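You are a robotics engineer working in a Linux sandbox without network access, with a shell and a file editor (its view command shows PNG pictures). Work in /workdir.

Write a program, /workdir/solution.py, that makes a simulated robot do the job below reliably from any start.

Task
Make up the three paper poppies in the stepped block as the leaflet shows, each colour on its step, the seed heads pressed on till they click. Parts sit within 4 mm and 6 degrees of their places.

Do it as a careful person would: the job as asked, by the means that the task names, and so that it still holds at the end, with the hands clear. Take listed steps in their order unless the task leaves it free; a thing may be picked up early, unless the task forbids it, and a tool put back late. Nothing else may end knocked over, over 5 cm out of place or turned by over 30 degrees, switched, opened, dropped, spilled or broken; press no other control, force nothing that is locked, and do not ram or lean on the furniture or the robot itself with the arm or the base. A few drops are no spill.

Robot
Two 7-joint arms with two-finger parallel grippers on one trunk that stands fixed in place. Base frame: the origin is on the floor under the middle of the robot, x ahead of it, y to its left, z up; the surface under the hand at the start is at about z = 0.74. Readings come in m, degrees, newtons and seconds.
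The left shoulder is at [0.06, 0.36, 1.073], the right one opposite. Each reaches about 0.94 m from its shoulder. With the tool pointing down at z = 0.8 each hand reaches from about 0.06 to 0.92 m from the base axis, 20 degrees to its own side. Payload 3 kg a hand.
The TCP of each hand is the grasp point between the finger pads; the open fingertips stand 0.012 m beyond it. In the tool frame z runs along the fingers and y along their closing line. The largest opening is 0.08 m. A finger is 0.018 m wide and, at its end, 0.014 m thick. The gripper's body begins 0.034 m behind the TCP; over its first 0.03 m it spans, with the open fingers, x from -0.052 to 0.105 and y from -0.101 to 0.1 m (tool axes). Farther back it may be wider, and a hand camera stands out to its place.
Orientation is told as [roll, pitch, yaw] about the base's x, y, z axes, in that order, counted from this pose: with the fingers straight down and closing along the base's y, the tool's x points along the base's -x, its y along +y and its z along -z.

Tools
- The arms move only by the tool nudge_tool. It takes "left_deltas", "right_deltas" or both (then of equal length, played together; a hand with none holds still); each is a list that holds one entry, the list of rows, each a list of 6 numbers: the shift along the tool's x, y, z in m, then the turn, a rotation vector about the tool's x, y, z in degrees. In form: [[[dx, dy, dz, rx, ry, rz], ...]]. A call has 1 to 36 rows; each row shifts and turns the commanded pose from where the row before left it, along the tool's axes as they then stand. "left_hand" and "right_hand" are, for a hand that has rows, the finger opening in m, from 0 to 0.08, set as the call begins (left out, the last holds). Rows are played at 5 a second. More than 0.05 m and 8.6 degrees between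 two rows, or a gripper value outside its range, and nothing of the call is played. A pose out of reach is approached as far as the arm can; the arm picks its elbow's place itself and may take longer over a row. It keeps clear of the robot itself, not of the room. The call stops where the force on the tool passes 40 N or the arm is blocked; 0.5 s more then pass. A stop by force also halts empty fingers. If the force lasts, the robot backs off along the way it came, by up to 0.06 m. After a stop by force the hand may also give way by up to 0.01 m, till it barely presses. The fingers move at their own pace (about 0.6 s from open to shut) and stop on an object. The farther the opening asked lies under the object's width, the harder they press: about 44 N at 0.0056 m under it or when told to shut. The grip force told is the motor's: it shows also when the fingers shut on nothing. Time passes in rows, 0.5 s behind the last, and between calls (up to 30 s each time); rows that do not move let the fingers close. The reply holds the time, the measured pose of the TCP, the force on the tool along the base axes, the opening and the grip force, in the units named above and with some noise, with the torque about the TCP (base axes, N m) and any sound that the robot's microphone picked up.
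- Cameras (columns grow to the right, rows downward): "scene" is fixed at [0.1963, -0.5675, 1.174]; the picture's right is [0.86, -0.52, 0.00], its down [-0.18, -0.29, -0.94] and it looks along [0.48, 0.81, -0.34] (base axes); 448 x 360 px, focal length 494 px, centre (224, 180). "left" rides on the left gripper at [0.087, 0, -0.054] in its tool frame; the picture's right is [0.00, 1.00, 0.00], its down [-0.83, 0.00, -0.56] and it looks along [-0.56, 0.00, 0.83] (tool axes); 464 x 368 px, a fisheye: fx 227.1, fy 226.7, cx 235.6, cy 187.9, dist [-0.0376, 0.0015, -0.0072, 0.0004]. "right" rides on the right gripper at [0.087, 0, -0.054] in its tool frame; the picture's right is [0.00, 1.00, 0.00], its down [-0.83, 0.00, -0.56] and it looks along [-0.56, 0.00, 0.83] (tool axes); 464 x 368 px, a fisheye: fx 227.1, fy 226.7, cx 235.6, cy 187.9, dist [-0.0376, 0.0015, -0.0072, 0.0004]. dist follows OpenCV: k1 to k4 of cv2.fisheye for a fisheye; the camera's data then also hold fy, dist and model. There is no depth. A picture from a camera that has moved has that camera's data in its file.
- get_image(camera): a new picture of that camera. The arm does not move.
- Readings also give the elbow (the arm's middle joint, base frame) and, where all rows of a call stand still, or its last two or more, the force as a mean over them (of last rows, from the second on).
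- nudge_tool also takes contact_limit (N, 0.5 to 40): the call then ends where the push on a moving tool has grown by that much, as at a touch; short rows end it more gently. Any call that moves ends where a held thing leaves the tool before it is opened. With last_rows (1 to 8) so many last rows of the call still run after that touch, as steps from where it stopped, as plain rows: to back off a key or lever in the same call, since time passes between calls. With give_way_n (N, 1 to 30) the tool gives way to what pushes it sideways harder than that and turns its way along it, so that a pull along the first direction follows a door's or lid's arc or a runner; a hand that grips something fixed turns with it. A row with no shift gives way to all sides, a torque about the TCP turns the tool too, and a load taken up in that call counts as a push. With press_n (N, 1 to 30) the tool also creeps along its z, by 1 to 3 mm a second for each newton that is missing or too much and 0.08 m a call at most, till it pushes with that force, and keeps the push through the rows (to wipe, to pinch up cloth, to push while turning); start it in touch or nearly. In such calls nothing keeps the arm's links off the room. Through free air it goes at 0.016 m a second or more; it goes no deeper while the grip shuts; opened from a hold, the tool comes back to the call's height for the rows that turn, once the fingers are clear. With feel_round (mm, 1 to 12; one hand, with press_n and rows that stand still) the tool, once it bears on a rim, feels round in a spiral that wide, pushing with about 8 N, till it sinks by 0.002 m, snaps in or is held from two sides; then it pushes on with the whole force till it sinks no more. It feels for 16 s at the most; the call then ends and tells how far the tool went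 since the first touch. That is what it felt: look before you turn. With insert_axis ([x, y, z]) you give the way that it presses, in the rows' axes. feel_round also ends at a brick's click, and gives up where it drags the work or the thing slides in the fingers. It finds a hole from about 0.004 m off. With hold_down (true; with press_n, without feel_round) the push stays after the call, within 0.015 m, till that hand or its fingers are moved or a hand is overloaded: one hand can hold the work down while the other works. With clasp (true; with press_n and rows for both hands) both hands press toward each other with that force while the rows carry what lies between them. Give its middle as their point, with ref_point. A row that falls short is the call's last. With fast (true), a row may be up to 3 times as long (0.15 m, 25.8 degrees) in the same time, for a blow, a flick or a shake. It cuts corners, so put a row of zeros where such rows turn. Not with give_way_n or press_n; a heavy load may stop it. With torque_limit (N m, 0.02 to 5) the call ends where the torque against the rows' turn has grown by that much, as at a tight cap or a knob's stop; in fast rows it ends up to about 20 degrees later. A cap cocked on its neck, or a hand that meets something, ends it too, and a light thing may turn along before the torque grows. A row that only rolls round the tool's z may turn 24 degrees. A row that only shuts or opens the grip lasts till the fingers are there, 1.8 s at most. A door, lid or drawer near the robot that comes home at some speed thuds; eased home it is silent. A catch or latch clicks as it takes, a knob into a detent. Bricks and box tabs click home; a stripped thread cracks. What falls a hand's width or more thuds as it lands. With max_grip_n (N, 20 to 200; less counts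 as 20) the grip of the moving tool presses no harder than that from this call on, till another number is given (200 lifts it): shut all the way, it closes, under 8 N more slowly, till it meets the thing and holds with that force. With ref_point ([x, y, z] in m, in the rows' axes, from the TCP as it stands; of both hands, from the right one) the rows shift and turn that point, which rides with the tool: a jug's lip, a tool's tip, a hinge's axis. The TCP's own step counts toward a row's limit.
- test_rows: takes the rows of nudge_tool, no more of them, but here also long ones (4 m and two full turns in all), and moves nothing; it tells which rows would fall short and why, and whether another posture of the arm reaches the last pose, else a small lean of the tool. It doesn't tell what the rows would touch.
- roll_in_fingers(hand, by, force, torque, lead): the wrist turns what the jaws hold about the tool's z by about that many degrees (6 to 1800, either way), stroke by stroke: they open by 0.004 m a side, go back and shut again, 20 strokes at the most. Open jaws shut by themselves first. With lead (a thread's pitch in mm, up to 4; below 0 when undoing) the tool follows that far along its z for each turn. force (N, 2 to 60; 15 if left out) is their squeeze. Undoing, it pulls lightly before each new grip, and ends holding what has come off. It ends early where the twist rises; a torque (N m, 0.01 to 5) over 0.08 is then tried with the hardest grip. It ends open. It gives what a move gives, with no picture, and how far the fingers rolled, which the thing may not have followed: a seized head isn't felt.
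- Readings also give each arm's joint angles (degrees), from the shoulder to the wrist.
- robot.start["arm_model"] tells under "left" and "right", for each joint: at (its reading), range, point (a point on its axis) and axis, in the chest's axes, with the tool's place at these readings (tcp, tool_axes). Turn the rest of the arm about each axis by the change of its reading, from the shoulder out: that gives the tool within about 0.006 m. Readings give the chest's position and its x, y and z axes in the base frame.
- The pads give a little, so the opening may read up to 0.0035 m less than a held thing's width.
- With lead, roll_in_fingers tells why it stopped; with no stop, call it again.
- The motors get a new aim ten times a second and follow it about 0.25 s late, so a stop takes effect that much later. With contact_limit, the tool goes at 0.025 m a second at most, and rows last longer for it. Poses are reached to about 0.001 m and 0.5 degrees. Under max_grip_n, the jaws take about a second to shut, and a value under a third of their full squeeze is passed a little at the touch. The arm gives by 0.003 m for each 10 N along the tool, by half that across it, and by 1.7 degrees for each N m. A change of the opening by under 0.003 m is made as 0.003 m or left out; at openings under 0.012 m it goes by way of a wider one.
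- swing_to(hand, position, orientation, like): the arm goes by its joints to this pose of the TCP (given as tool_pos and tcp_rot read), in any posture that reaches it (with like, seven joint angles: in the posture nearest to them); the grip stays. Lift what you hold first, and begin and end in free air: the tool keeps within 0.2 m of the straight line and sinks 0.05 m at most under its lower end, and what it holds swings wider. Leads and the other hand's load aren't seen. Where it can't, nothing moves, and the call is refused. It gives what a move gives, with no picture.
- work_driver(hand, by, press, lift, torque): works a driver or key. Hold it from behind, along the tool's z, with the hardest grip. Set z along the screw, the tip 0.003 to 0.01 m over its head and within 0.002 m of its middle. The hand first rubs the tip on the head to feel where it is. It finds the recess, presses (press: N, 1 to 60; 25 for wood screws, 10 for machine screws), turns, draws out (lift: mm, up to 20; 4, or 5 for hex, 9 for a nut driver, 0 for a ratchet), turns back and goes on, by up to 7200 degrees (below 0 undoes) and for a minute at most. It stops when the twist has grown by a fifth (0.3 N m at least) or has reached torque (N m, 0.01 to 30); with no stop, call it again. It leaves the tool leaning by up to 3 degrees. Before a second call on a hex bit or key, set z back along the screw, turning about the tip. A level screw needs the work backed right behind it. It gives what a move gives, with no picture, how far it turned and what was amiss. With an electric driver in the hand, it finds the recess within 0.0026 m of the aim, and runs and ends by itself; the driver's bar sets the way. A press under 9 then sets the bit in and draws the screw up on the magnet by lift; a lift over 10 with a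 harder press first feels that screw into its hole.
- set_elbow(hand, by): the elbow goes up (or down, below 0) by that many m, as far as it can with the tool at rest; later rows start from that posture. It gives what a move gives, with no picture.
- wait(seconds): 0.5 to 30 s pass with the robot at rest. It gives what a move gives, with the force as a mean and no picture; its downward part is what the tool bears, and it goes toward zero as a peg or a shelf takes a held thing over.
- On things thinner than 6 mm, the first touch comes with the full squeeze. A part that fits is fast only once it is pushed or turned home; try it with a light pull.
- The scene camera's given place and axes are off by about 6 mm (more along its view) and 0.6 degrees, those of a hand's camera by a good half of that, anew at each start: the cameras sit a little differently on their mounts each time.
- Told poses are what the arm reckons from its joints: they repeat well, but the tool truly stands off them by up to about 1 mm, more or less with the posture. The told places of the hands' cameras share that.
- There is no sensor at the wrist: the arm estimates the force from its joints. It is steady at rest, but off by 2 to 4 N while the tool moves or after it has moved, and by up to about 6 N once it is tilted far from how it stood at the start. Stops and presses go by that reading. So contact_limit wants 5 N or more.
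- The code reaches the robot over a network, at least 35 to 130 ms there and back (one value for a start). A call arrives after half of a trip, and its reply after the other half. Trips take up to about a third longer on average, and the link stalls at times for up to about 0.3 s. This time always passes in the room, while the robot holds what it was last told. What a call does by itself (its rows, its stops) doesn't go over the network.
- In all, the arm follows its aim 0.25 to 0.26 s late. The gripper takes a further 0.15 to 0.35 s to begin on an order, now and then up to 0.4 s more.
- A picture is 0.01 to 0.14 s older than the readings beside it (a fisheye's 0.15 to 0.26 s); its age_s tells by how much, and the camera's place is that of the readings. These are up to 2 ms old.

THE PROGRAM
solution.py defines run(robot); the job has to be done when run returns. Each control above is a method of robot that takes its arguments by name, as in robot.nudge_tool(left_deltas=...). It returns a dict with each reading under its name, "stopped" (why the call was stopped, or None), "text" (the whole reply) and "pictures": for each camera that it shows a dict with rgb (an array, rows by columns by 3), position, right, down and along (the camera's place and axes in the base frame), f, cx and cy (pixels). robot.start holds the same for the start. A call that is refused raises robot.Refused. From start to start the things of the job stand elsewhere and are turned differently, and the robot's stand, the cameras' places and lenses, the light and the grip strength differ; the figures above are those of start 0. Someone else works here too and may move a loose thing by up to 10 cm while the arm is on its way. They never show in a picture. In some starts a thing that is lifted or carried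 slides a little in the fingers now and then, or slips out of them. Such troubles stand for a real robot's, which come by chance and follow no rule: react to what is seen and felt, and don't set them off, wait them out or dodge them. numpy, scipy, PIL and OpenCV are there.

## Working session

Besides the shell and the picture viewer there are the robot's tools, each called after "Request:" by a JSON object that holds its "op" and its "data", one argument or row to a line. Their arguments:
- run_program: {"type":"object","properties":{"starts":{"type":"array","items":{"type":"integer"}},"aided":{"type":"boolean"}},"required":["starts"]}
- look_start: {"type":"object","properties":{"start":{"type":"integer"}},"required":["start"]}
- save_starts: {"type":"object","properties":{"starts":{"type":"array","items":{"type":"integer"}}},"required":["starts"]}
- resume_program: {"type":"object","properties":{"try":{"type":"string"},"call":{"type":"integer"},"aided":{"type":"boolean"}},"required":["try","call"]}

Start 0 reads:
time_s: 0.0
left_tool_pos: [0.4482, 0.2931, 1.0755]
left_tcp_rot: [0.0, 0.0, 0.1]
left_contact_force: [0.0, 0.0, 0.0]
left_wrist_torque: [0.0, 0.0, 0.0]
left_opening: 0.0799
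left_finger_force: 0.0
left_joint angles: [4.4, -27.3, 5.0, 145.5, 2.6, 61.8, 7.7]
left_elbow: [-0.0119, 0.358, 1.391]
right_tool_pos: [0.5832, -0.1987, 1.0821]
right_tcp_rot: [0.0, 0.0, 0.0]
right_contact_force: [0.0, 0.0, 0.0]
right_wrist_torque: [0.0, 0.0, 0.0]
right_opening: 0.0799
right_finger_force: 0.0
right_joint angles: [12.9, -0.4, 4.2, 117.4, 0.0, 63.1, 17.1]
right_elbow: [0.1371, -0.336, 1.3902]
chest position: [-0.0, -0.0, 1.0728]
chest axes: [[1.0, 0.0004, 0.0], [-0.0004, 1.0, 0.0], [0.0, 0.0, 1.0]]
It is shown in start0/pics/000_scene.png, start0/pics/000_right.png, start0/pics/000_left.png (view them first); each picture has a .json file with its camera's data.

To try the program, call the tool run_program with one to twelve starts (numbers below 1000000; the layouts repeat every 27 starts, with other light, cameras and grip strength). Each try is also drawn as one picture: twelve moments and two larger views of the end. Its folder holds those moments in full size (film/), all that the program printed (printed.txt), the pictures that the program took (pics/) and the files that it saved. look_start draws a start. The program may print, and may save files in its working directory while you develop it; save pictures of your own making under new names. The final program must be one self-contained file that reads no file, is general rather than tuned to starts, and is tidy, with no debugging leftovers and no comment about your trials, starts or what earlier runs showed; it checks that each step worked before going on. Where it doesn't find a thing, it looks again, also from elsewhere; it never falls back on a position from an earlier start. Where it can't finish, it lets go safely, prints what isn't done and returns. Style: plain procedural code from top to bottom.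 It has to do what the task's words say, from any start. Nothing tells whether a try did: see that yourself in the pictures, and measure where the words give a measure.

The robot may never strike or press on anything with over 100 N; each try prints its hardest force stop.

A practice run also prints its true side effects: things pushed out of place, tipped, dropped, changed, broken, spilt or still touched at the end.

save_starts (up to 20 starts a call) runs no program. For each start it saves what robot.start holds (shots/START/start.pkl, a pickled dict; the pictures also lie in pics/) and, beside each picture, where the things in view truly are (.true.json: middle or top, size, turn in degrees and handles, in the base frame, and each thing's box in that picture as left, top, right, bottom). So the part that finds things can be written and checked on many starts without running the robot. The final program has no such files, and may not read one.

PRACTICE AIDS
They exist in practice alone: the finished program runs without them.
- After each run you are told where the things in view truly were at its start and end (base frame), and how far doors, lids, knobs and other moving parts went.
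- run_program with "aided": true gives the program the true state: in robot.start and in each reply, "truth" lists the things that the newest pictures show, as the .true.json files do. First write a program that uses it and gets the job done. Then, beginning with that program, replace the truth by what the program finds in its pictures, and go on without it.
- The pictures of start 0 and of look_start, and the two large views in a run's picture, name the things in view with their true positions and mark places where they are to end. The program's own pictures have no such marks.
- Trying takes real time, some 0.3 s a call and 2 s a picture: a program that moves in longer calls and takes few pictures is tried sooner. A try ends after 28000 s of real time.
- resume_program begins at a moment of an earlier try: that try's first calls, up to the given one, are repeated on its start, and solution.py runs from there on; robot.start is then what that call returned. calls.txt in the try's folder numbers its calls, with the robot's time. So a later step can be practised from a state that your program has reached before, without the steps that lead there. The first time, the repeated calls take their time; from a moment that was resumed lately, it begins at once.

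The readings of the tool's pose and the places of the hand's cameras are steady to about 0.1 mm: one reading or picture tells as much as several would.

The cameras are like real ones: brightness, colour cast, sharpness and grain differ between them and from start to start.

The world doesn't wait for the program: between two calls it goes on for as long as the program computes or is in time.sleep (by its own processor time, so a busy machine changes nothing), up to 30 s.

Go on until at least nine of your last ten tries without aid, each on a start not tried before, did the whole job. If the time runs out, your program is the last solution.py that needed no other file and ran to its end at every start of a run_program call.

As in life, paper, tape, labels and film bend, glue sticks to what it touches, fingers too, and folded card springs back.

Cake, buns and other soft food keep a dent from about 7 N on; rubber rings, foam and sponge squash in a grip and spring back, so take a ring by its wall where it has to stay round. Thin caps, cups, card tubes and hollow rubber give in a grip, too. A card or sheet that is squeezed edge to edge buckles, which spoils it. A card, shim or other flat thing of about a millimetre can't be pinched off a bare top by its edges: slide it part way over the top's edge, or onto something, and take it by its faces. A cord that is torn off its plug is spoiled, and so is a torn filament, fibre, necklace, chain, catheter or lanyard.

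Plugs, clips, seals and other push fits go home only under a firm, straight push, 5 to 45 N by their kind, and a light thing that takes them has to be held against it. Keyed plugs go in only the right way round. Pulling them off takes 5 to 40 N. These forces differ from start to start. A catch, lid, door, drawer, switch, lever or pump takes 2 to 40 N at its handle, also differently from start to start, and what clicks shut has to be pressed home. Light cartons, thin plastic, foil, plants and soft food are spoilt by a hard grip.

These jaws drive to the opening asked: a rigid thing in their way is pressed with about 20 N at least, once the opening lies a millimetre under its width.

```bash
cd /workdir; ls -laR . | head -50; cat start0/pics/*.json
```

```text
.:
total 16
drwxr-xr-x  4 agent agent 4096 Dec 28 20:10 .
drwxr-xr-x 22 root  root  4096 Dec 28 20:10 ..
drwxr-xr-x  2 agent agent 4096 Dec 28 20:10 pics
drwxr-xr-x  3 agent agent 4096 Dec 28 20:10 start0

./pics:
total 8
drwxr-xr-x 2 agent agent 4096 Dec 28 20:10 .
drwxr-xr-x 4 agent agent 4096 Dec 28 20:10 ..

./start0:
total 12
drwxr-xr-x 3 agent agent 4096 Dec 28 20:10 .
drwxr-xr-x 4 agent agent 4096 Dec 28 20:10 ..
drwxr-xr-x 2 agent agent 4096 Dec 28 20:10 pics

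./start0/pics:
total 780
drwxr-xr-x 2 agent agent   4096 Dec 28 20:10 .
drwxr-xr-x 3 agent agent   4096 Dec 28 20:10 ..
-rw-r--r-- 1 agent agent    272 Jan  1  1970 000_left.json
-rw-r--r-- 1 agent agent 269906 Jan  1  1970 000_left.png
-rw-r--r-- 1 agent agent    273 Jan  1  1970 000_right.json
-rw-r--r-- 1 agent agent 239623 Jan  1  1970 000_right.png
-rw-r--r-- 1 agent agent    198 Jan  1  1970 000_scene.json
-rw-r--r-- 1 agent agent 265926 Jan  1  1970 000_scene.png
{"position": [0.3621, 0.2936, 1.1287], "right": [0.0002, 1.0, 0.0006], "down": [0.8264, -0.0005, 0.5631], "along": [0.5631, 0.0004, -0.8264], "f": 227.1, "cx": 235.6, "cy": 187.9, "fy": 226.7, "dist": [-0.0376, 0.0015, -0.0072, 0.0004], "model": "fisheye", "age_s": 0.175}{"position": [0.4975, -0.1983, 1.136], "right": [0.0008, 1.0, 0.0005], "down": [0.8268, -0.0009, 0.5624], "along": [0.5624, -0.0001, -0.8268], "f": 227.1, "cx": 235.6, "cy": 187.9, "fy": 226.7, "dist": [-0.0376, 0.0015, -0.0072, 0.0004], "model": "fisheye", "age_s": 0.243}{"position": [0.1963, -0.5675, 1.174], "right": [0.8571, -0.5152, 0.0], "down": [-0.1753, -0.2917, -0.9403], "along": [0.4844, 0.8059, -0.3403], "f": 494.5, "cx": 224.0, "cy": 180.0, "age_s": 0.087}
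```

View /workdir/start0/pics/000_scene.png

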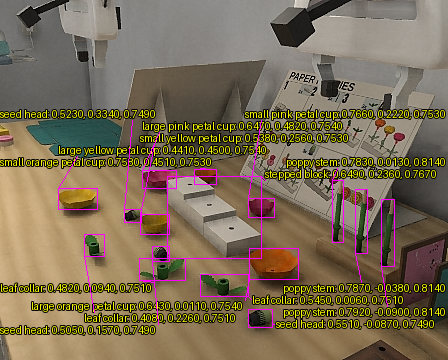

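View /workdir/start0/pics/000_right.png

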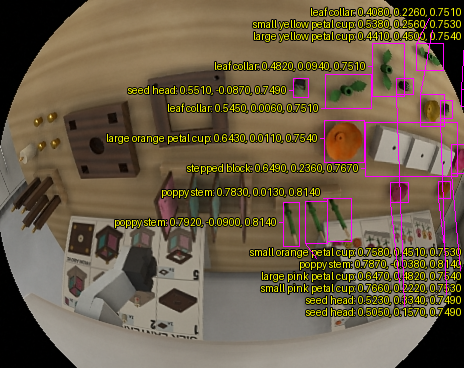

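View /workdir/start0/pics/000_left.png

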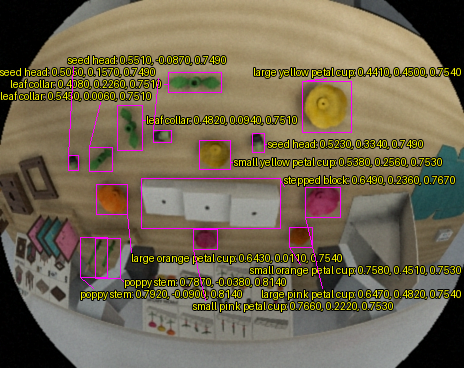

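Request:
{"op": "save_starts", "data": {
  "starts": [0,1,2,3,4,5,6,7,8,9,10,11,12,13,14,15,16,17,18,19]
}}

```text
shots/0: start.pkl, pics/000_scene.true.json, pics/000_right.true.json, pics/000_left.true.json
shots/1: start.pkl, pics/000_scene.true.json, pics/000_right.true.json, pics/000_left.true.json
shots/2: start.pkl, pics/000_scene.true.json, pics/000_right.true.json, pics/000_left.true.json
shots/3: start.pkl, pics/000_scene.true.json, pics/000_right.true.json, pics/000_left.true.json
shots/4: start.pkl, pics/000_scene.true.json, pics/000_right.true.json, pics/000_left.true.json
shots/5: start.pkl, pics/000_scene.true.json, pics/000_right.true.json, pics/000_left.true.json
shots/6: start.pkl, pics/000_scene.true.json, pics/000_right.true.json, pics/000_left.true.json
shots/7: start.pkl, pics/000_scene.true.json, pics/000_right.true.json, pics/000_left.true.json
shots/8: start.pkl, pics/000_scene.true.json, pics/000_right.true.json, pics/000_left.true.json
shots/9: start.pkl, pics/000_scene.true.json, pics/000_right.true.json, pics/000_left.true.json
shots/10: start.pkl, pics/000_scene.true.json, pics/000_right.true.json, pics/000_left.true.json
shots/11: start.pkl, pics/000_scene.true.json, pics/000_right.true.json, pics/000_left.true.json
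shots/12: start.pkl, pics/000_scene.true.json, pics/000_right.true.json, pics/000_left.true.json
shots/13: start.pkl, pics/000_scene.true.json, pics/000_right.true.json, pics/000_left.true.json
shots/14: start.pkl, pics/000_scene.true.json, pics/000_right.true.json, pics/000_left.true.json
shots/15: start.pkl, pics/000_scene.true.json, pics/000_right.true.json, pics/000_left.true.json
shots/16: start.pkl, pics/000_scene.true.json, pics/000_right.true.json, pics/000_left.true.json
shots/17: start.pkl, pics/000_scene.true.json, pics/000_right.true.json, pics/000_left.true.json
shots/18: start.pkl, pics/000_scene.true.json, pics/000_right.true.json, pics/000_left.true.json
shots/19: start.pkl, pics/000_scene.true.json, pics/000_right.true.json, pics/000_left.true.json
```

Request:
{"op": "look_start", "data": {
  "start": 1
}}

```text
time_s: 0.0
left_tool_pos: [0.4562, 0.3215, 1.075]
left_tcp_rot: [0.0, 0.0, 0.0]
left_contact_force: [0.0, 0.0, 0.0]
left_wrist_torque: [0.0, 0.0, 0.0]
left_opening: 0.0799
left_finger_force: 0.0
left_joint angles: [2.9, -26.4, 2.4, 144.9, 1.2, 61.5, 4.5]
left_elbow: [-0.007, 0.3599, 1.3931]
right_tool_pos: [0.483, -0.0486, 1.0383]
right_tcp_rot: [-0.1, 0.0, -0.1]
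right_contact_force: [0.0, 0.0, 0.0]
right_wrist_torque: [0.0, 0.0, 0.0]
right_opening: 0.0799
right_finger_force: 0.2
right_joint angles: [32.2, -1.8, 4.2, 125.7, 0.1, 56.1, 36.4]
right_elbow: [0.118, -0.3161, 1.3909]
chest position: [-0.0002, 0.0, 1.073]
chest axes: [[1.0, 0.0, 0.0], [0.0, 1.0, 0.0], [0.0, 0.0, 1.0]]
pictures: runs/002_start1/pics/000_scene.png, runs/002_start1/pics/000_right.png, runs/002_start1/pics/000_left.png
```

```bash
cd /workdir; ls -R shots/0 runs; cat shots/0/pics/000_left.true.json; echo; python3 -c "
import pickle
d=pickle.load(open('shots/0/start.pkl','rb'))
for k,v in d.items():
    if k=='pictures':
        for c,p in v.items(): print(c,{a:(b if a!='rgb' else b.shape) for a,b in p.items()})
    else: print(k,repr(v))
"; nproc; free -g; python3 -V; pip list 2>/dev/null
```

```text
runs:
002_start1

runs/002_start1:
pics

runs/002_start1/pics:
000_left.json
000_left.png
000_right.json
000_right.png
000_scene.json
000_scene.png

shots/0:
pics
start.pkl

shots/0/pics:
000_left.json
000_left.png
000_left.true.json
000_right.json
000_right.png
000_right.true.json
000_scene.json
000_scene.png
000_scene.true.json
{"time_s": 0.0, "things": [{"name": "stepped block", "centre": [0.649, 0.236, 0.767], "size": [0.282, 0.072, 0.054], "yaw": -93.0, "tilt": 0, "foot_top_z": [0.74, 0.794], "box": [141, 178, 280, 228]}, {"name": "poppy stem", "centre": [0.783, 0.013, 0.814], "size": [0.016, 0.016, 0.137], "yaw": -85.0, "tilt": 0, "foot_top_z": [0.746, 0.883]}, {"name": "leaf collar", "centre": [0.482, 0.094, 0.751], "size": [0.088, 0.024, 0.021], "yaw": -173.0, "tilt": 0, "foot_top_z": [0.74, 0.761], "box": [117, 105, 142, 150]}, {"name": "large orange petal cup", "centre": [0.643, 0.011, 0.754], "size": [0.084, 0.08, 0.029], "yaw": 101.0, "tilt": 0, "foot_top_z":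 [0.74, 0.769], "box": [96, 184, 127, 214]}, {"name": "small orange petal cup", "centre": [0.758, 0.451, 0.753], "size": [0.058, 0.055, 0.027], "yaw": -163.0, "tilt": 0, "foot_top_z": [0.74, 0.767], "box": [289, 227, 312, 247]}, {"name": "poppy stem", "centre": [0.787, -0.038, 0.814], "size": [0.016, 0.016, 0.137], "yaw": -85.0, "tilt": 0, "foot_top_z": [0.746, 0.883], "box": [95, 238, 120, 278]}, {"name": "leaf collar", "centre": [0.545, 0.006, 0.751], "size": [0.088, 0.024, 0.021], "yaw": 119.0, "tilt": 0, "foot_top_z": [0.74, 0.761], "box": [89, 147, 112, 171]}, {"name": "large yellow petal cup", "centre": [0.441, 0.45, 0.754], "size": [0.084, 0.08, 0.029], "yaw": 124.0, "tilt": 0, "foot_top_z": [0.74, 0.769], "box": [302, 81, 351, 132]}, {"name": "small yellow petal cup", "centre": [0.538, 0.256, 0.753], "size": [0.058, 0.055, 0.027], "yaw": 4.0, "tilt": 0, "foot_top_z": [0.74, 0.767], "box": [199, 140, 230, 169]}, {"name": "poppy stem", "centre": [0.792, -0.09, 0.814], "size": [0.016, 0.016, 0.137], "yaw": -85.0, "tilt": 0, "foot_top_z": [0.746, 0.883], "box": [80, 237, 107, 277]}, {"name": "leaf collar", "centre": [0.408, 0.226, 0.751], "size": [0.088, 0.024, 0.021], "yaw": 86.0, "tilt": 0, "foot_top_z": [0.74, 0.761], "box": [168, 72, 221, 92]}, {"name": "large pink petal cup", "centre": [0.647, 0.482, 0.754], "size": [0.084, 0.08, 0.029], "yaw": 48.0, "tilt": 0, "foot_top_z": [0.74, 0.769], "box": [305, 187, 340, 217]}, {"name": "small pink petal cup", "centre": [0.766, 0.222, 0.753], "size": [0.058, 0.055, 0.027], "yaw": -37.0, "tilt": 0, "foot_top_z": [0.74, 0.767], "box": [193, 229, 217, 249]}, {"name": "seed head", "centre": [0.523, 0.334, 0.749], "size": [0.018, 0.018, 0.031], "yaw": 15.0, "tilt": 90, "foot_top_z": [0.74, 0.758], "box": [252, 133, 264, 152]},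 {"name": "seed head", "centre": [0.505, 0.157, 0.749], "size": [0.018, 0.018, 0.031], "yaw": 93.0, "tilt": 90, "foot_top_z": [0.74, 0.758], "box": [153, 130, 171, 142]}, {"name": "seed head", "centre": [0.551, -0.087, 0.749], "size": [0.018, 0.018, 0.031], "yaw": -5.0, "tilt": 90, "foot_top_z": [0.74, 0.758], "box": [68, 155, 78, 170]}]}
stopped None
text 'time_s: 0.0\nleft_tool_pos: [0.4482, 0.2931, 1.0755]\nleft_tcp_rot: [0.0, 0.0, 0.1]\nleft_contact_force: [0.0, 0.0, 0.0]\nleft_wrist_torque: [0.0, 0.0, 0.0]\nleft_opening: 0.0799\nleft_finger_force: 0.0\nleft_joint angles: [4.4, -27.3, 5.0, 145.5, 2.6, 61.8, 7.7]\nleft_elbow: [-0.0119, 0.358, 1.391]\nright_tool_pos: [0.5832, -0.1987, 1.0821]\nright_tcp_rot: [0.0, 0.0, 0.0]\nright_contact_force: [0.0, 0.0, 0.0]\nright_wrist_torque: [0.0, 0.0, 0.0]\nright_opening: 0.0799\nright_finger_force: 0.0\nright_joint angles: [12.9, -0.4, 4.2, 117.4, 0.0, 63.1, 17.1]\nright_elbow: [0.1371, -0.336, 1.3902]\nchest position: [-0.0, -0.0, 1.0728]\nchest axes: [[1.0, 0.0004, 0.0], [-0.0004, 1.0, 0.0], [0.0, 0.0, 1.0]]'
time_s 0.0
left_tool_pos [0.4482, 0.2931, 1.0755]
left_tcp_rot [0.0, 0.0, 0.1]
left_contact_force [0.0, 0.0, 0.0]
left_wrist_torque [0.0, 0.0, 0.0]
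left_opening 0.0799
left_finger_force 0.0
left_joint angles [4.4, -27.3, 5.0, 145.5, 2.6, 61.8, 7.7]
left_elbow [-0.0119, 0.358, 1.391]
right_tool_pos [0.5832, -0.1987, 1.0821]
right_tcp_rot [0.0, 0.0, 0.0]
right_contact_force [0.0, 0.0, 0.0]
right_wrist_torque [0.0, 0.0, 0.0]
right_opening 0.0799
right_finger_force 0.0
right_joint angles [12.9, -0.4, 4.2, 117.4, 0.0, 63.1, 17.1]
right_elbow [0.1371, -0.336, 1.3902]
chest position [-0.0, -0.0, 1.0728]
chest axes [[1.0, 0.0004, 0.0], [-0.0004, 1.0, 0.0], [0.0, 0.0, 1.0]]
scene {'position': array([ 0.1963, -0.5675,  1.174 ]), 'right': array([ 0.8571, -0.5152,  0.    ]), 'down': array([-0.1753, -0.2917, -0.9403]), 'along': array([ 0.4844,  0.8059, -0.3403]), 'f': 494.5, 'cx': 224.0, 'cy': 180.0, 'age_s': 0.087, 'rgb': (360, 448, 3)}
right {'position': array([ 0.4975, -0.1983,  1.136 ]), 'right': array([8.e-04, 1.e+00, 5.e-04]), 'down': array([ 0.8268, -0.0009,  0.5624]), 'along': array([ 5.624e-01, -1.000e-04, -8.268e-01]), 'f': 227.1, 'cx': 235.6, 'cy': 187.9, 'fy': 226.7, 'dist': array([-0.0376,  0.0015, -0.0072,  0.0004]), 'model': 'fisheye', 'age_s': 0.243, 'rgb': (368, 464, 3)}
left {'position': array([0.3621, 0.2936, 1.1287]), 'right': array([2.e-04, 1.e+00, 6.e-04]), 'down': array([ 8.264e-01, -5.000e-04,  5.631e-01]), 'along': array([ 5.631e-01,  4.000e-04, -8.264e-01]), 'f': 227.1, 'cx': 235.6, 'cy': 187.9, 'fy': 226.7, 'dist': array([-0.0376,  0.0015, -0.0072,  0.0004]), 'model': 'fisheye', 'age_s': 0.175, 'rgb': (368, 464, 3)}
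arm_model {'left': {'at': [4.42, -27.32, 5.0, 145.48, 2.6, 61.76, 7.66], 'range': [[-164.0, 164.0], [-99.0, 99.0], [-164.0, 164.0], [6.0, 174.0], [-164.0, 164.0], [-33.0, 179.0], [-209.0, 119.0]], 'point': [[0.06, 0.36, 0.0], [0.06, 0.36, 0.0], [-0.0846, 0.3712, 0.2808], [-0.0123, 0.3584, 0.3185], [0.3611, 0.3046, 0.2095], [0.3611, 0.3046, 0.2095], [0.4484, 0.2929, 0.1025]], 'axis': [[0.0, 0.0, -1.0], [0.077, 0.997, 0.0], [0.4576, -0.0353, -0.8885], [0.1539, 0.9873, 0.04], [-0.8733, 0.1169, 0.473], [0.1327, 0.9912, 0.0], [-0.0002, 0.0001, 1.0]], 'slides': [False, False, False, False, False, False, False], 'tcp': [0.4484, 0.2929, 0.0025], 'tool_axes': [[-1.0, -0.0006, -0.0002], [-0.0006, 1.0, -0.0001], [0.0002, -0.0001, -1.0]]}, 'right': {'at': [12.95, -0.45, 4.18, 117.41, 0.03, 63.06, 17.11], 'range': [[-164.0, 164.0], [-99.0, 99.0], [-164.0, 164.0], [6.0, 174.0], [-164.0, 164.0], [-33.0, 179.0], [-209.0, 119.0]], 'point': [[0.06, -0.36, 0.0], [0.06, -0.36, 0.0], [0.0576, -0.3606, 0.316], [0.1364, -0.3363, 0.3166], [0.4993, -0.2245, 0.216], [0.4993, -0.2245, 0.216], [0.5833, -0.1987, 0.109]], 'axis': [[0.0, 0.0, 1.0], [-0.224, 0.9746, 0.0], [-0.0076, -0.0017, 1.0], [-0.2944, 0.9557, -0.0006], [0.8518, 0.2622, -0.4535], [-0.2942, 0.9557, -0.0001], [-0.0005, -0.0002, -1.0]], 'slides': [False, False, False, False, False, False, False], 'tcp': [0.5833, -0.1987, 0.009], 'tool_axes': [[-1.0, 0.0001, 0.0005], [0.0001, 1.0, -0.0002], [-0.0005, -0.0002, -1.0]]}}
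2
               total        used        free      shared  buff/cache   available
Mem:               3           0           3           0           0           3
Swap:              0           0           0
Python 3.13.15
```

View /workdir/runs/002_start1/pics/000_scene.png

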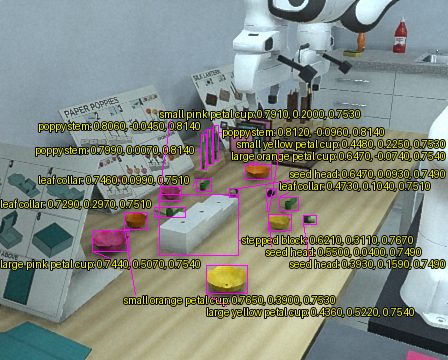

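Request:
{"op": "save_starts", "data": {
  "starts": [20,21,22,23,24,25,26,27,28,29,30,31,32,33,34,35,36,37,38,39]
}}

```text
shots/20: start.pkl, pics/000_scene.true.json, pics/000_right.true.json, pics/000_left.true.json
shots/21: start.pkl, pics/000_scene.true.json, pics/000_right.true.json, pics/000_left.true.json
shots/22: start.pkl, pics/000_scene.true.json, pics/000_right.true.json, pics/000_left.true.json
shots/23: start.pkl, pics/000_scene.true.json, pics/000_right.true.json, pics/000_left.true.json
shots/24: start.pkl, pics/000_scene.true.json, pics/000_right.true.json, pics/000_left.true.json
shots/25: start.pkl, pics/000_scene.true.json, pics/000_right.true.json, pics/000_left.true.json
shots/26: start.pkl, pics/000_scene.true.json, pics/000_right.true.json, pics/000_left.true.json
shots/27: start.pkl, pics/000_scene.true.json, pics/000_right.true.json, pics/000_left.true.json
shots/28: start.pkl, pics/000_scene.true.json, pics/000_right.true.json, pics/000_left.true.json
shots/29: start.pkl, pics/000_scene.true.json, pics/000_right.true.json, pics/000_left.true.json
shots/30: start.pkl, pics/000_scene.true.json, pics/000_right.true.json, pics/000_left.true.json
shots/31: start.pkl, pics/000_scene.true.json, pics/000_right.true.json, pics/000_left.true.json
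shots/32: start.pkl, pics/000_scene.true.json, pics/000_right.true.json, pics/000_left.true.json
shots/33: start.pkl, pics/000_scene.true.json, pics/000_right.true.json, pics/000_left.true.json
shots/34: start.pkl, pics/000_scene.true.json, pics/000_right.true.json, pics/000_left.true.json
shots/35: start.pkl, pics/000_scene.true.json, pics/000_right.true.json, pics/000_left.true.json
shots/36: start.pkl, pics/000_scene.true.json, pics/000_right.true.json, pics/000_left.true.json
shots/37: start.pkl, pics/000_scene.true.json, pics/000_right.true.json, pics/000_left.true.json
shots/38: start.pkl, pics/000_scene.true.json, pics/000_right.true.json, pics/000_left.true.json
shots/39: start.pkl, pics/000_scene.true.json, pics/000_right.true.json, pics/000_left.true.json
```

```bash
cd /workdir; mkdir -p tmp; cat > tmp/mont.py <<'E'
import sys,cv2,numpy as np
def mont(files,cols,out,scale=1):
    ims=[cv2.imread(f) for f in files]
    ims=[cv2.resize(i,None,fx=scale,fy=scale,interpolation=cv2.INTER_CUBIC) for i in ims]
    h=max(i.shape[0] for i in ims);w=max(i.shape[1] for i in ims)
    rows=(len(ims)+cols-1)//cols
    M=np.zeros((rows*h,cols*w,3),np.uint8)
    for k,i in enumerate(ims):
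        cv2.putText(i,files[k][-28:],(2,12),0,0.4,(0,255,255),1)
        M[k//cols*h:k//cols*h+i.shape[0],k%cols*w:k%cols*w+i.shape[1]]=i
    cv2.imwrite(out,M)
if __name__=='__main__':
    mont(sys.argv[4:],int(sys.argv[2]),sys.argv[1],float(sys.argv[3]))
E
python3 tmp/mont.py tmp/m1.png 4 1 $(for i in 0 1 2 3 4 5 6 7 8 9 10 11; do echo shots/$i/pics/000_scene.png; done)
python3 tmp/mont.py tmp/m2.png 4 1 $(for i in 0 1 2 3 4 5; do echo shots/$i/pics/000_right.png shots/$i/pics/000_left.png; done)
python3 -c "
import json,pickle
for s in range(20):
    d=pickle.load(open(f'shots/{s}/start.pkl','rb'))
    T={}
    for c in ['scene','left','right']:
        for t in json.load(open(f'shots/{s}/pics/000_{c}.true.json'))['things']:
            T[(t['name'],tuple(t['centre']))]=t
    print(s,len(T),d['left_tool_pos'],d['right_tool_pos'],d['chest position'],d['pictures']['scene']['position'])
    for t in T.values():
        if t['name'] in('stepped block','poppy stem'): print('   ',t['name'],t['centre'],t['size'],t['yaw'],t['tilt'],t['foot_top_z'])
"
```

```text
0 16 [0.4482, 0.2931, 1.0755] [0.5832, -0.1987, 1.0821] [-0.0, -0.0, 1.0728] [ 0.1963 -0.5675  1.174 ]
    stepped block [0.649, 0.236, 0.767] [0.282, 0.072, 0.054] -93.0 0 [0.74, 0.794]
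    poppy stem [0.783, 0.013, 0.814] [0.016, 0.016, 0.137] -85.0 0 [0.746, 0.883]
    poppy stem [0.787, -0.038, 0.814] [0.016, 0.016, 0.137] -85.0 0 [0.746, 0.883]
    poppy stem [0.792, -0.09, 0.814] [0.016, 0.016, 0.137] -85.0 0 [0.746, 0.883]
1 16 [0.4562, 0.3215, 1.075] [0.483, -0.0486, 1.0383] [-0.0002, 0.0, 1.073] [0.0296 1.2703 1.2895]
    stepped block [0.621, 0.311, 0.767] [0.282, 0.072, 0.054] -87.0 0 [0.74, 0.794]
    poppy stem [0.799, 0.007, 0.814] [0.016, 0.016, 0.137] -83.0 0 [0.746, 0.883]
    poppy stem [0.806, -0.045, 0.814] [0.016, 0.016, 0.137] -83.0 0 [0.746, 0.883]
    poppy stem [0.812, -0.096, 0.814] [0.016, 0.016, 0.137] -83.0 0 [0.746, 0.883]
2 16 [0.6117, 0.3251, 1.079] [0.6067, -0.178, 1.0147] [0.0002, -0.0001, 1.073] [0.0561 0.7447 1.2721]
    stepped block [0.642, 0.259, 0.767] [0.282, 0.072, 0.054] -98.0 0 [0.74, 0.794]
    poppy stem [0.772, 0.055, 0.814] [0.016, 0.016, 0.137] -97.0 0 [0.746, 0.883]
    poppy stem [0.766, 0.003, 0.814] [0.016, 0.016, 0.137] -97.0 0 [0.746, 0.883]
    poppy stem [0.759, -0.048, 0.814] [0.016, 0.016, 0.137] -97.0 0 [0.746, 0.883]
3 16 [0.5642, 0.377, 1.0907] [0.4086, -0.0464, 1.0896] [-0.0, -0.0, 1.0729] [0.1596 0.9483 1.0576]
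    stepped block [0.673, 0.23, 0.767] [0.282, 0.072, 0.054] -83.0 0 [0.74, 0.794]
    poppy stem [0.835, 0.061, 0.814] [0.016, 0.016, 0.137] -85.0 0 [0.746, 0.883]
    poppy stem [0.84, 0.009, 0.814] [0.016, 0.016, 0.137] -85.0 0 [0.746, 0.883]
    poppy stem [0.845, -0.043, 0.814] [0.016, 0.016, 0.137] -85.0 0 [0.746, 0.883]
4 16 [0.4792, 0.4059, 1.0439] [0.4069, -0.0547, 1.0483] [-0.0001, 0.0001, 1.0731] [0.1186 0.9726 1.0837]
    stepped block [0.692, 0.354, 0.767] [0.282, 0.072, 0.054] 74.0 0 [0.74, 0.794]
    poppy stem [0.829, 0.204, 0.814] [0.016, 0.016, 0.137] -91.0 0 [0.746, 0.883]
    poppy stem [0.828, 0.152, 0.814] [0.016, 0.016, 0.137] -91.0 0 [0.746, 0.883]
    poppy stem [0.827, 0.1, 0.814] [0.016, 0.016, 0.137] -91.0 0 [0.746, 0.883]
5 16 [0.4298, 0.2887, 1.0989] [0.4816, -0.0617, 1.0115] [-0.0, 0.0001, 1.0729] [0.0826 0.9552 1.2456]
    stepped block [0.68, 0.242, 0.767] [0.282, 0.072, 0.054] -85.0 0 [0.74, 0.794]
    poppy stem [0.809, 0.121, 0.814] [0.016, 0.016, 0.137] -97.0 0 [0.746, 0.883]
    poppy stem [0.803, 0.069, 0.814] [0.016, 0.016, 0.137] -97.0 0 [0.746, 0.883]
    poppy stem [0.796, 0.018, 0.814] [0.016, 0.016, 0.137] -97.0 0 [0.746, 0.883]
6 16 [0.5955, 0.3671, 1.0757] [0.6082, -0.1696, 1.0657] [0.0, 0.0, 1.0731] [-0.2152  1.0682  1.296 ]
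    stepped block [0.681, 0.224, 0.767] [0.282, 0.072, 0.054] -91.0 0 [0.74, 0.794]
    poppy stem [0.803, 0.057, 0.814] [0.016, 0.016, 0.137] -103.0 0 [0.746, 0.883]
    poppy stem [0.792, 0.006, 0.814] [0.016, 0.016, 0.137] -103.0 0 [0.746, 0.883]
    poppy stem [0.781, -0.045, 0.814] [0.016, 0.016, 0.137] -103.0 0 [0.746, 0.883]
7 16 [0.5405, 0.3425, 1.0636] [0.4077, -0.04, 1.0917] [0.0, -0.0, 1.073] [ 0.1206 -0.8983  1.1214]
    stepped block [0.571, 0.293, 0.767] [0.282, 0.072, 0.054] 92.0 0 [0.74, 0.794]
    poppy stem [0.808, 0.116, 0.814] [0.016, 0.016, 0.137] -88.0 0 [0.746, 0.883]
    poppy stem [0.81, 0.064, 0.814] [0.016, 0.016, 0.137] -88.0 0 [0.746, 0.883]
    poppy stem [0.813, 0.012, 0.814] [0.016, 0.016, 0.137] -88.0 0 [0.746, 0.883]
8 16 [0.5037, 0.3663, 1.0] [0.5703, -0.0998, 1.0924] [-0.0001, 0.0, 1.0729] [0.1971 1.0155 1.2766]
    stepped block [0.726, 0.308, 0.767] [0.282, 0.072, 0.054] -88.0 0 [0.74, 0.794]
    poppy stem [0.82, 0.062, 0.814] [0.016, 0.016, 0.137] -79.0 0 [0.746, 0.883]
    poppy stem [0.83, 0.011, 0.814] [0.016, 0.016, 0.137] -79.0 0 [0.746, 0.883]
    poppy stem [0.84, -0.04, 0.814] [0.016, 0.016, 0.137] -79.0 0 [0.746, 0.883]
9 16 [0.4843, 0.4347, 1.0978] [0.4093, -0.0285, 1.0977] [0.0001, -0.0001, 1.073] [-0.0804  1.1813  1.1792]
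    stepped block [0.67, 0.309, 0.767] [0.282, 0.072, 0.054] -91.0 0 [0.74, 0.794]
    poppy stem [0.762, 0.022, 0.814] [0.016, 0.016, 0.137] -74.0 0 [0.746, 0.883]
    poppy stem [0.776, -0.028, 0.814] [0.016, 0.016, 0.137] -74.0 0 [0.746, 0.883]
    poppy stem [0.79, -0.078, 0.814] [0.016, 0.016, 0.137] -74.0 0 [0.746, 0.883]
10 16 [0.4286, 0.4672, 1.0742] [0.4857, -0.004, 1.0181] [-0.0001, 0.0001, 1.0728] [0.2021 1.0456 1.2597]
    stepped block [0.693, 0.251, 0.767] [0.282, 0.072, 0.054] -91.0 0 [0.74, 0.794]
    poppy stem [0.775, 0.138, 0.814] [0.016, 0.016, 0.137] -89.0 0 [0.746, 0.883]
    poppy stem [0.776, 0.086, 0.814] [0.016, 0.016, 0.137] -89.0 0 [0.746, 0.883]
    poppy stem [0.776, 0.034, 0.814] [0.016, 0.016, 0.137] -89.0 0 [0.746, 0.883]
11 16 [0.4268, 0.3374, 1.0264] [0.517, -0.1262, 1.006] [-0.0001, -0.0001, 1.0729] [0.2603 1.0886 1.2383]
    stepped block [0.687, 0.257, 0.767] [0.282, 0.072, 0.054] -76.0 0 [0.74, 0.794]
    poppy stem [0.808, 0.017, 0.814] [0.016, 0.016, 0.137] -89.0 0 [0.746, 0.883]
    poppy stem [0.808, -0.035, 0.814] [0.016, 0.016, 0.137] -89.0 0 [0.746, 0.883]
    poppy stem [0.809, -0.087, 0.814] [0.016, 0.016, 0.137] -89.0 0 [0.746, 0.883]
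12 16 [0.4856, 0.4508, 1.0963] [0.4092, -0.0376, 1.0487] [0.0001, 0.0, 1.0731] [0.3295 1.0684 1.1045]
    stepped block [0.665, 0.3, 0.767] [0.282, 0.072, 0.054] -90.0 0 [0.74, 0.794]
    poppy stem [0.77, 0.085, 0.814] [0.016, 0.016, 0.137] -75.0 0 [0.746, 0.883]
    poppy stem [0.784, 0.035, 0.814] [0.016, 0.016, 0.137] -75.0 0 [0.746, 0.883]
    poppy stem [0.797, -0.015, 0.814] [0.016, 0.016, 0.137] -75.0 0 [0.746, 0.883]
13 16 [0.5259, 0.4559, 1.0517] [0.5313, -0.0385, 1.082] [0.0, -0.0001, 1.073] [0.0476 0.8144 1.0845]
    stepped block [0.66, 0.288, 0.767] [0.282, 0.072, 0.054] -89.0 0 [0.74, 0.794]
    poppy stem [0.808, 0.021, 0.814] [0.016, 0.016, 0.137] -92.0 0 [0.746, 0.883]
    poppy stem [0.806, -0.031, 0.814] [0.016, 0.016, 0.137] -92.0 0 [0.746, 0.883]
    poppy stem [0.804, -0.083, 0.814] [0.016, 0.016, 0.137] -92.0 0 [0.746, 0.883]
14 16 [0.5245, 0.2996, 1.0702] [0.5837, -0.1024, 1.012] [0.0001, -0.0, 1.0731] [0.2701 1.016  1.1178]
    stepped block [0.652, 0.278, 0.767] [0.282, 0.072, 0.054] 96.0 0 [0.74, 0.794]
    poppy stem [0.772, 0.04, 0.814] [0.016, 0.016, 0.137] -91.0 0 [0.746, 0.883]
    poppy stem [0.771, -0.012, 0.814] [0.016, 0.016, 0.137] -91.0 0 [0.746, 0.883]
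    poppy stem [0.77, -0.064, 0.814] [0.016, 0.016, 0.137] -91.0 0 [0.746, 0.883]
15 16 [0.4178, 0.4392, 1.0562] [0.4659, -0.4684, 1.101] [0.0002, -0.0, 1.073] [-0.41    1.5692  1.332 ]
    stepped block [0.405, 0.386, 0.767] [0.282, 0.072, 0.054] -89.0 0 [0.74, 0.794]
    poppy stem [0.814, 0.233, 0.814] [0.016, 0.016, 0.137] -91.0 0 [0.746, 0.883]
    poppy stem [0.813, 0.181, 0.814] [0.016, 0.016, 0.137] -91.0 0 [0.746, 0.883]
    poppy stem [0.811, 0.129, 0.814] [0.016, 0.016, 0.137] -91.0 0 [0.746, 0.883]
16 16 [0.468, 0.4246, 1.0216] [0.6848, -0.041, 1.0435] [0.0001, 0.0001, 1.0731] [ 0.4073 -0.5805  1.1447]
    stepped block [0.686, 0.207, 0.767] [0.282, 0.072, 0.054] -91.0 0 [0.74, 0.794]
    poppy stem [0.814, 0.045, 0.814] [0.016, 0.016, 0.137] -96.0 0 [0.746, 0.883]
    poppy stem [0.808, -0.007, 0.814] [0.016, 0.016, 0.137] -96.0 0 [0.746, 0.883]
    poppy stem [0.803, -0.058, 0.814] [0.016, 0.016, 0.137] -96.0 0 [0.746, 0.883]
17 16 [0.5274, 0.3133, 1.0195] [0.4064, -0.0564, 1.0579] [0.0, -0.0002, 1.0728] [0.3962 1.0155 1.2234]
    stepped block [0.683, 0.312, 0.767] [0.282, 0.072, 0.054] -87.0 0 [0.74, 0.794]
    poppy stem [0.801, 0.123, 0.814] [0.016, 0.016, 0.137] -89.0 0 [0.746, 0.883]
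    poppy stem [0.802, 0.071, 0.814] [0.016, 0.016, 0.137] -89.0 0 [0.746, 0.883]
    poppy stem [0.802, 0.019, 0.814] [0.016, 0.016, 0.137] -89.0 0 [0.746, 0.883]
18 16 [0.4584, 0.416, 0.9959] [0.4797, -0.0695, 1.0076] [0.0001, -0.0001, 1.0731] [ 0.3284 -0.8591  1.1685]
    stepped block [0.665, 0.25, 0.767] [0.282, 0.072, 0.054] -90.0 0 [0.74, 0.794]
    poppy stem [0.713, 0.054, 0.814] [0.016, 0.016, 0.137] -96.0 0 [0.746, 0.883]
    poppy stem [0.707, 0.002, 0.814] [0.016, 0.016, 0.137] -96.0 0 [0.746, 0.883]
    poppy stem [0.701, -0.049, 0.814] [0.016, 0.016, 0.137] -96.0 0 [0.746, 0.883]
19 16 [0.464, 0.3216, 1.0927] [0.4823, -0.051, 1.007] [0.0001, 0.0001, 1.073] [0.0962 0.9367 1.2689]
    stepped block [0.665, 0.251, 0.767] [0.282, 0.072, 0.054] -89.0 0 [0.74, 0.794]
    poppy stem [0.812, 0.031, 0.814] [0.016, 0.016, 0.137] -85.0 0 [0.746, 0.883]
    poppy stem [0.817, -0.02, 0.814] [0.016, 0.016, 0.137] -85.0 0 [0.746, 0.883]
    poppy stem [0.822, -0.072, 0.814] [0.016, 0.016, 0.137] -85.0 0 [0.746, 0.883]
```

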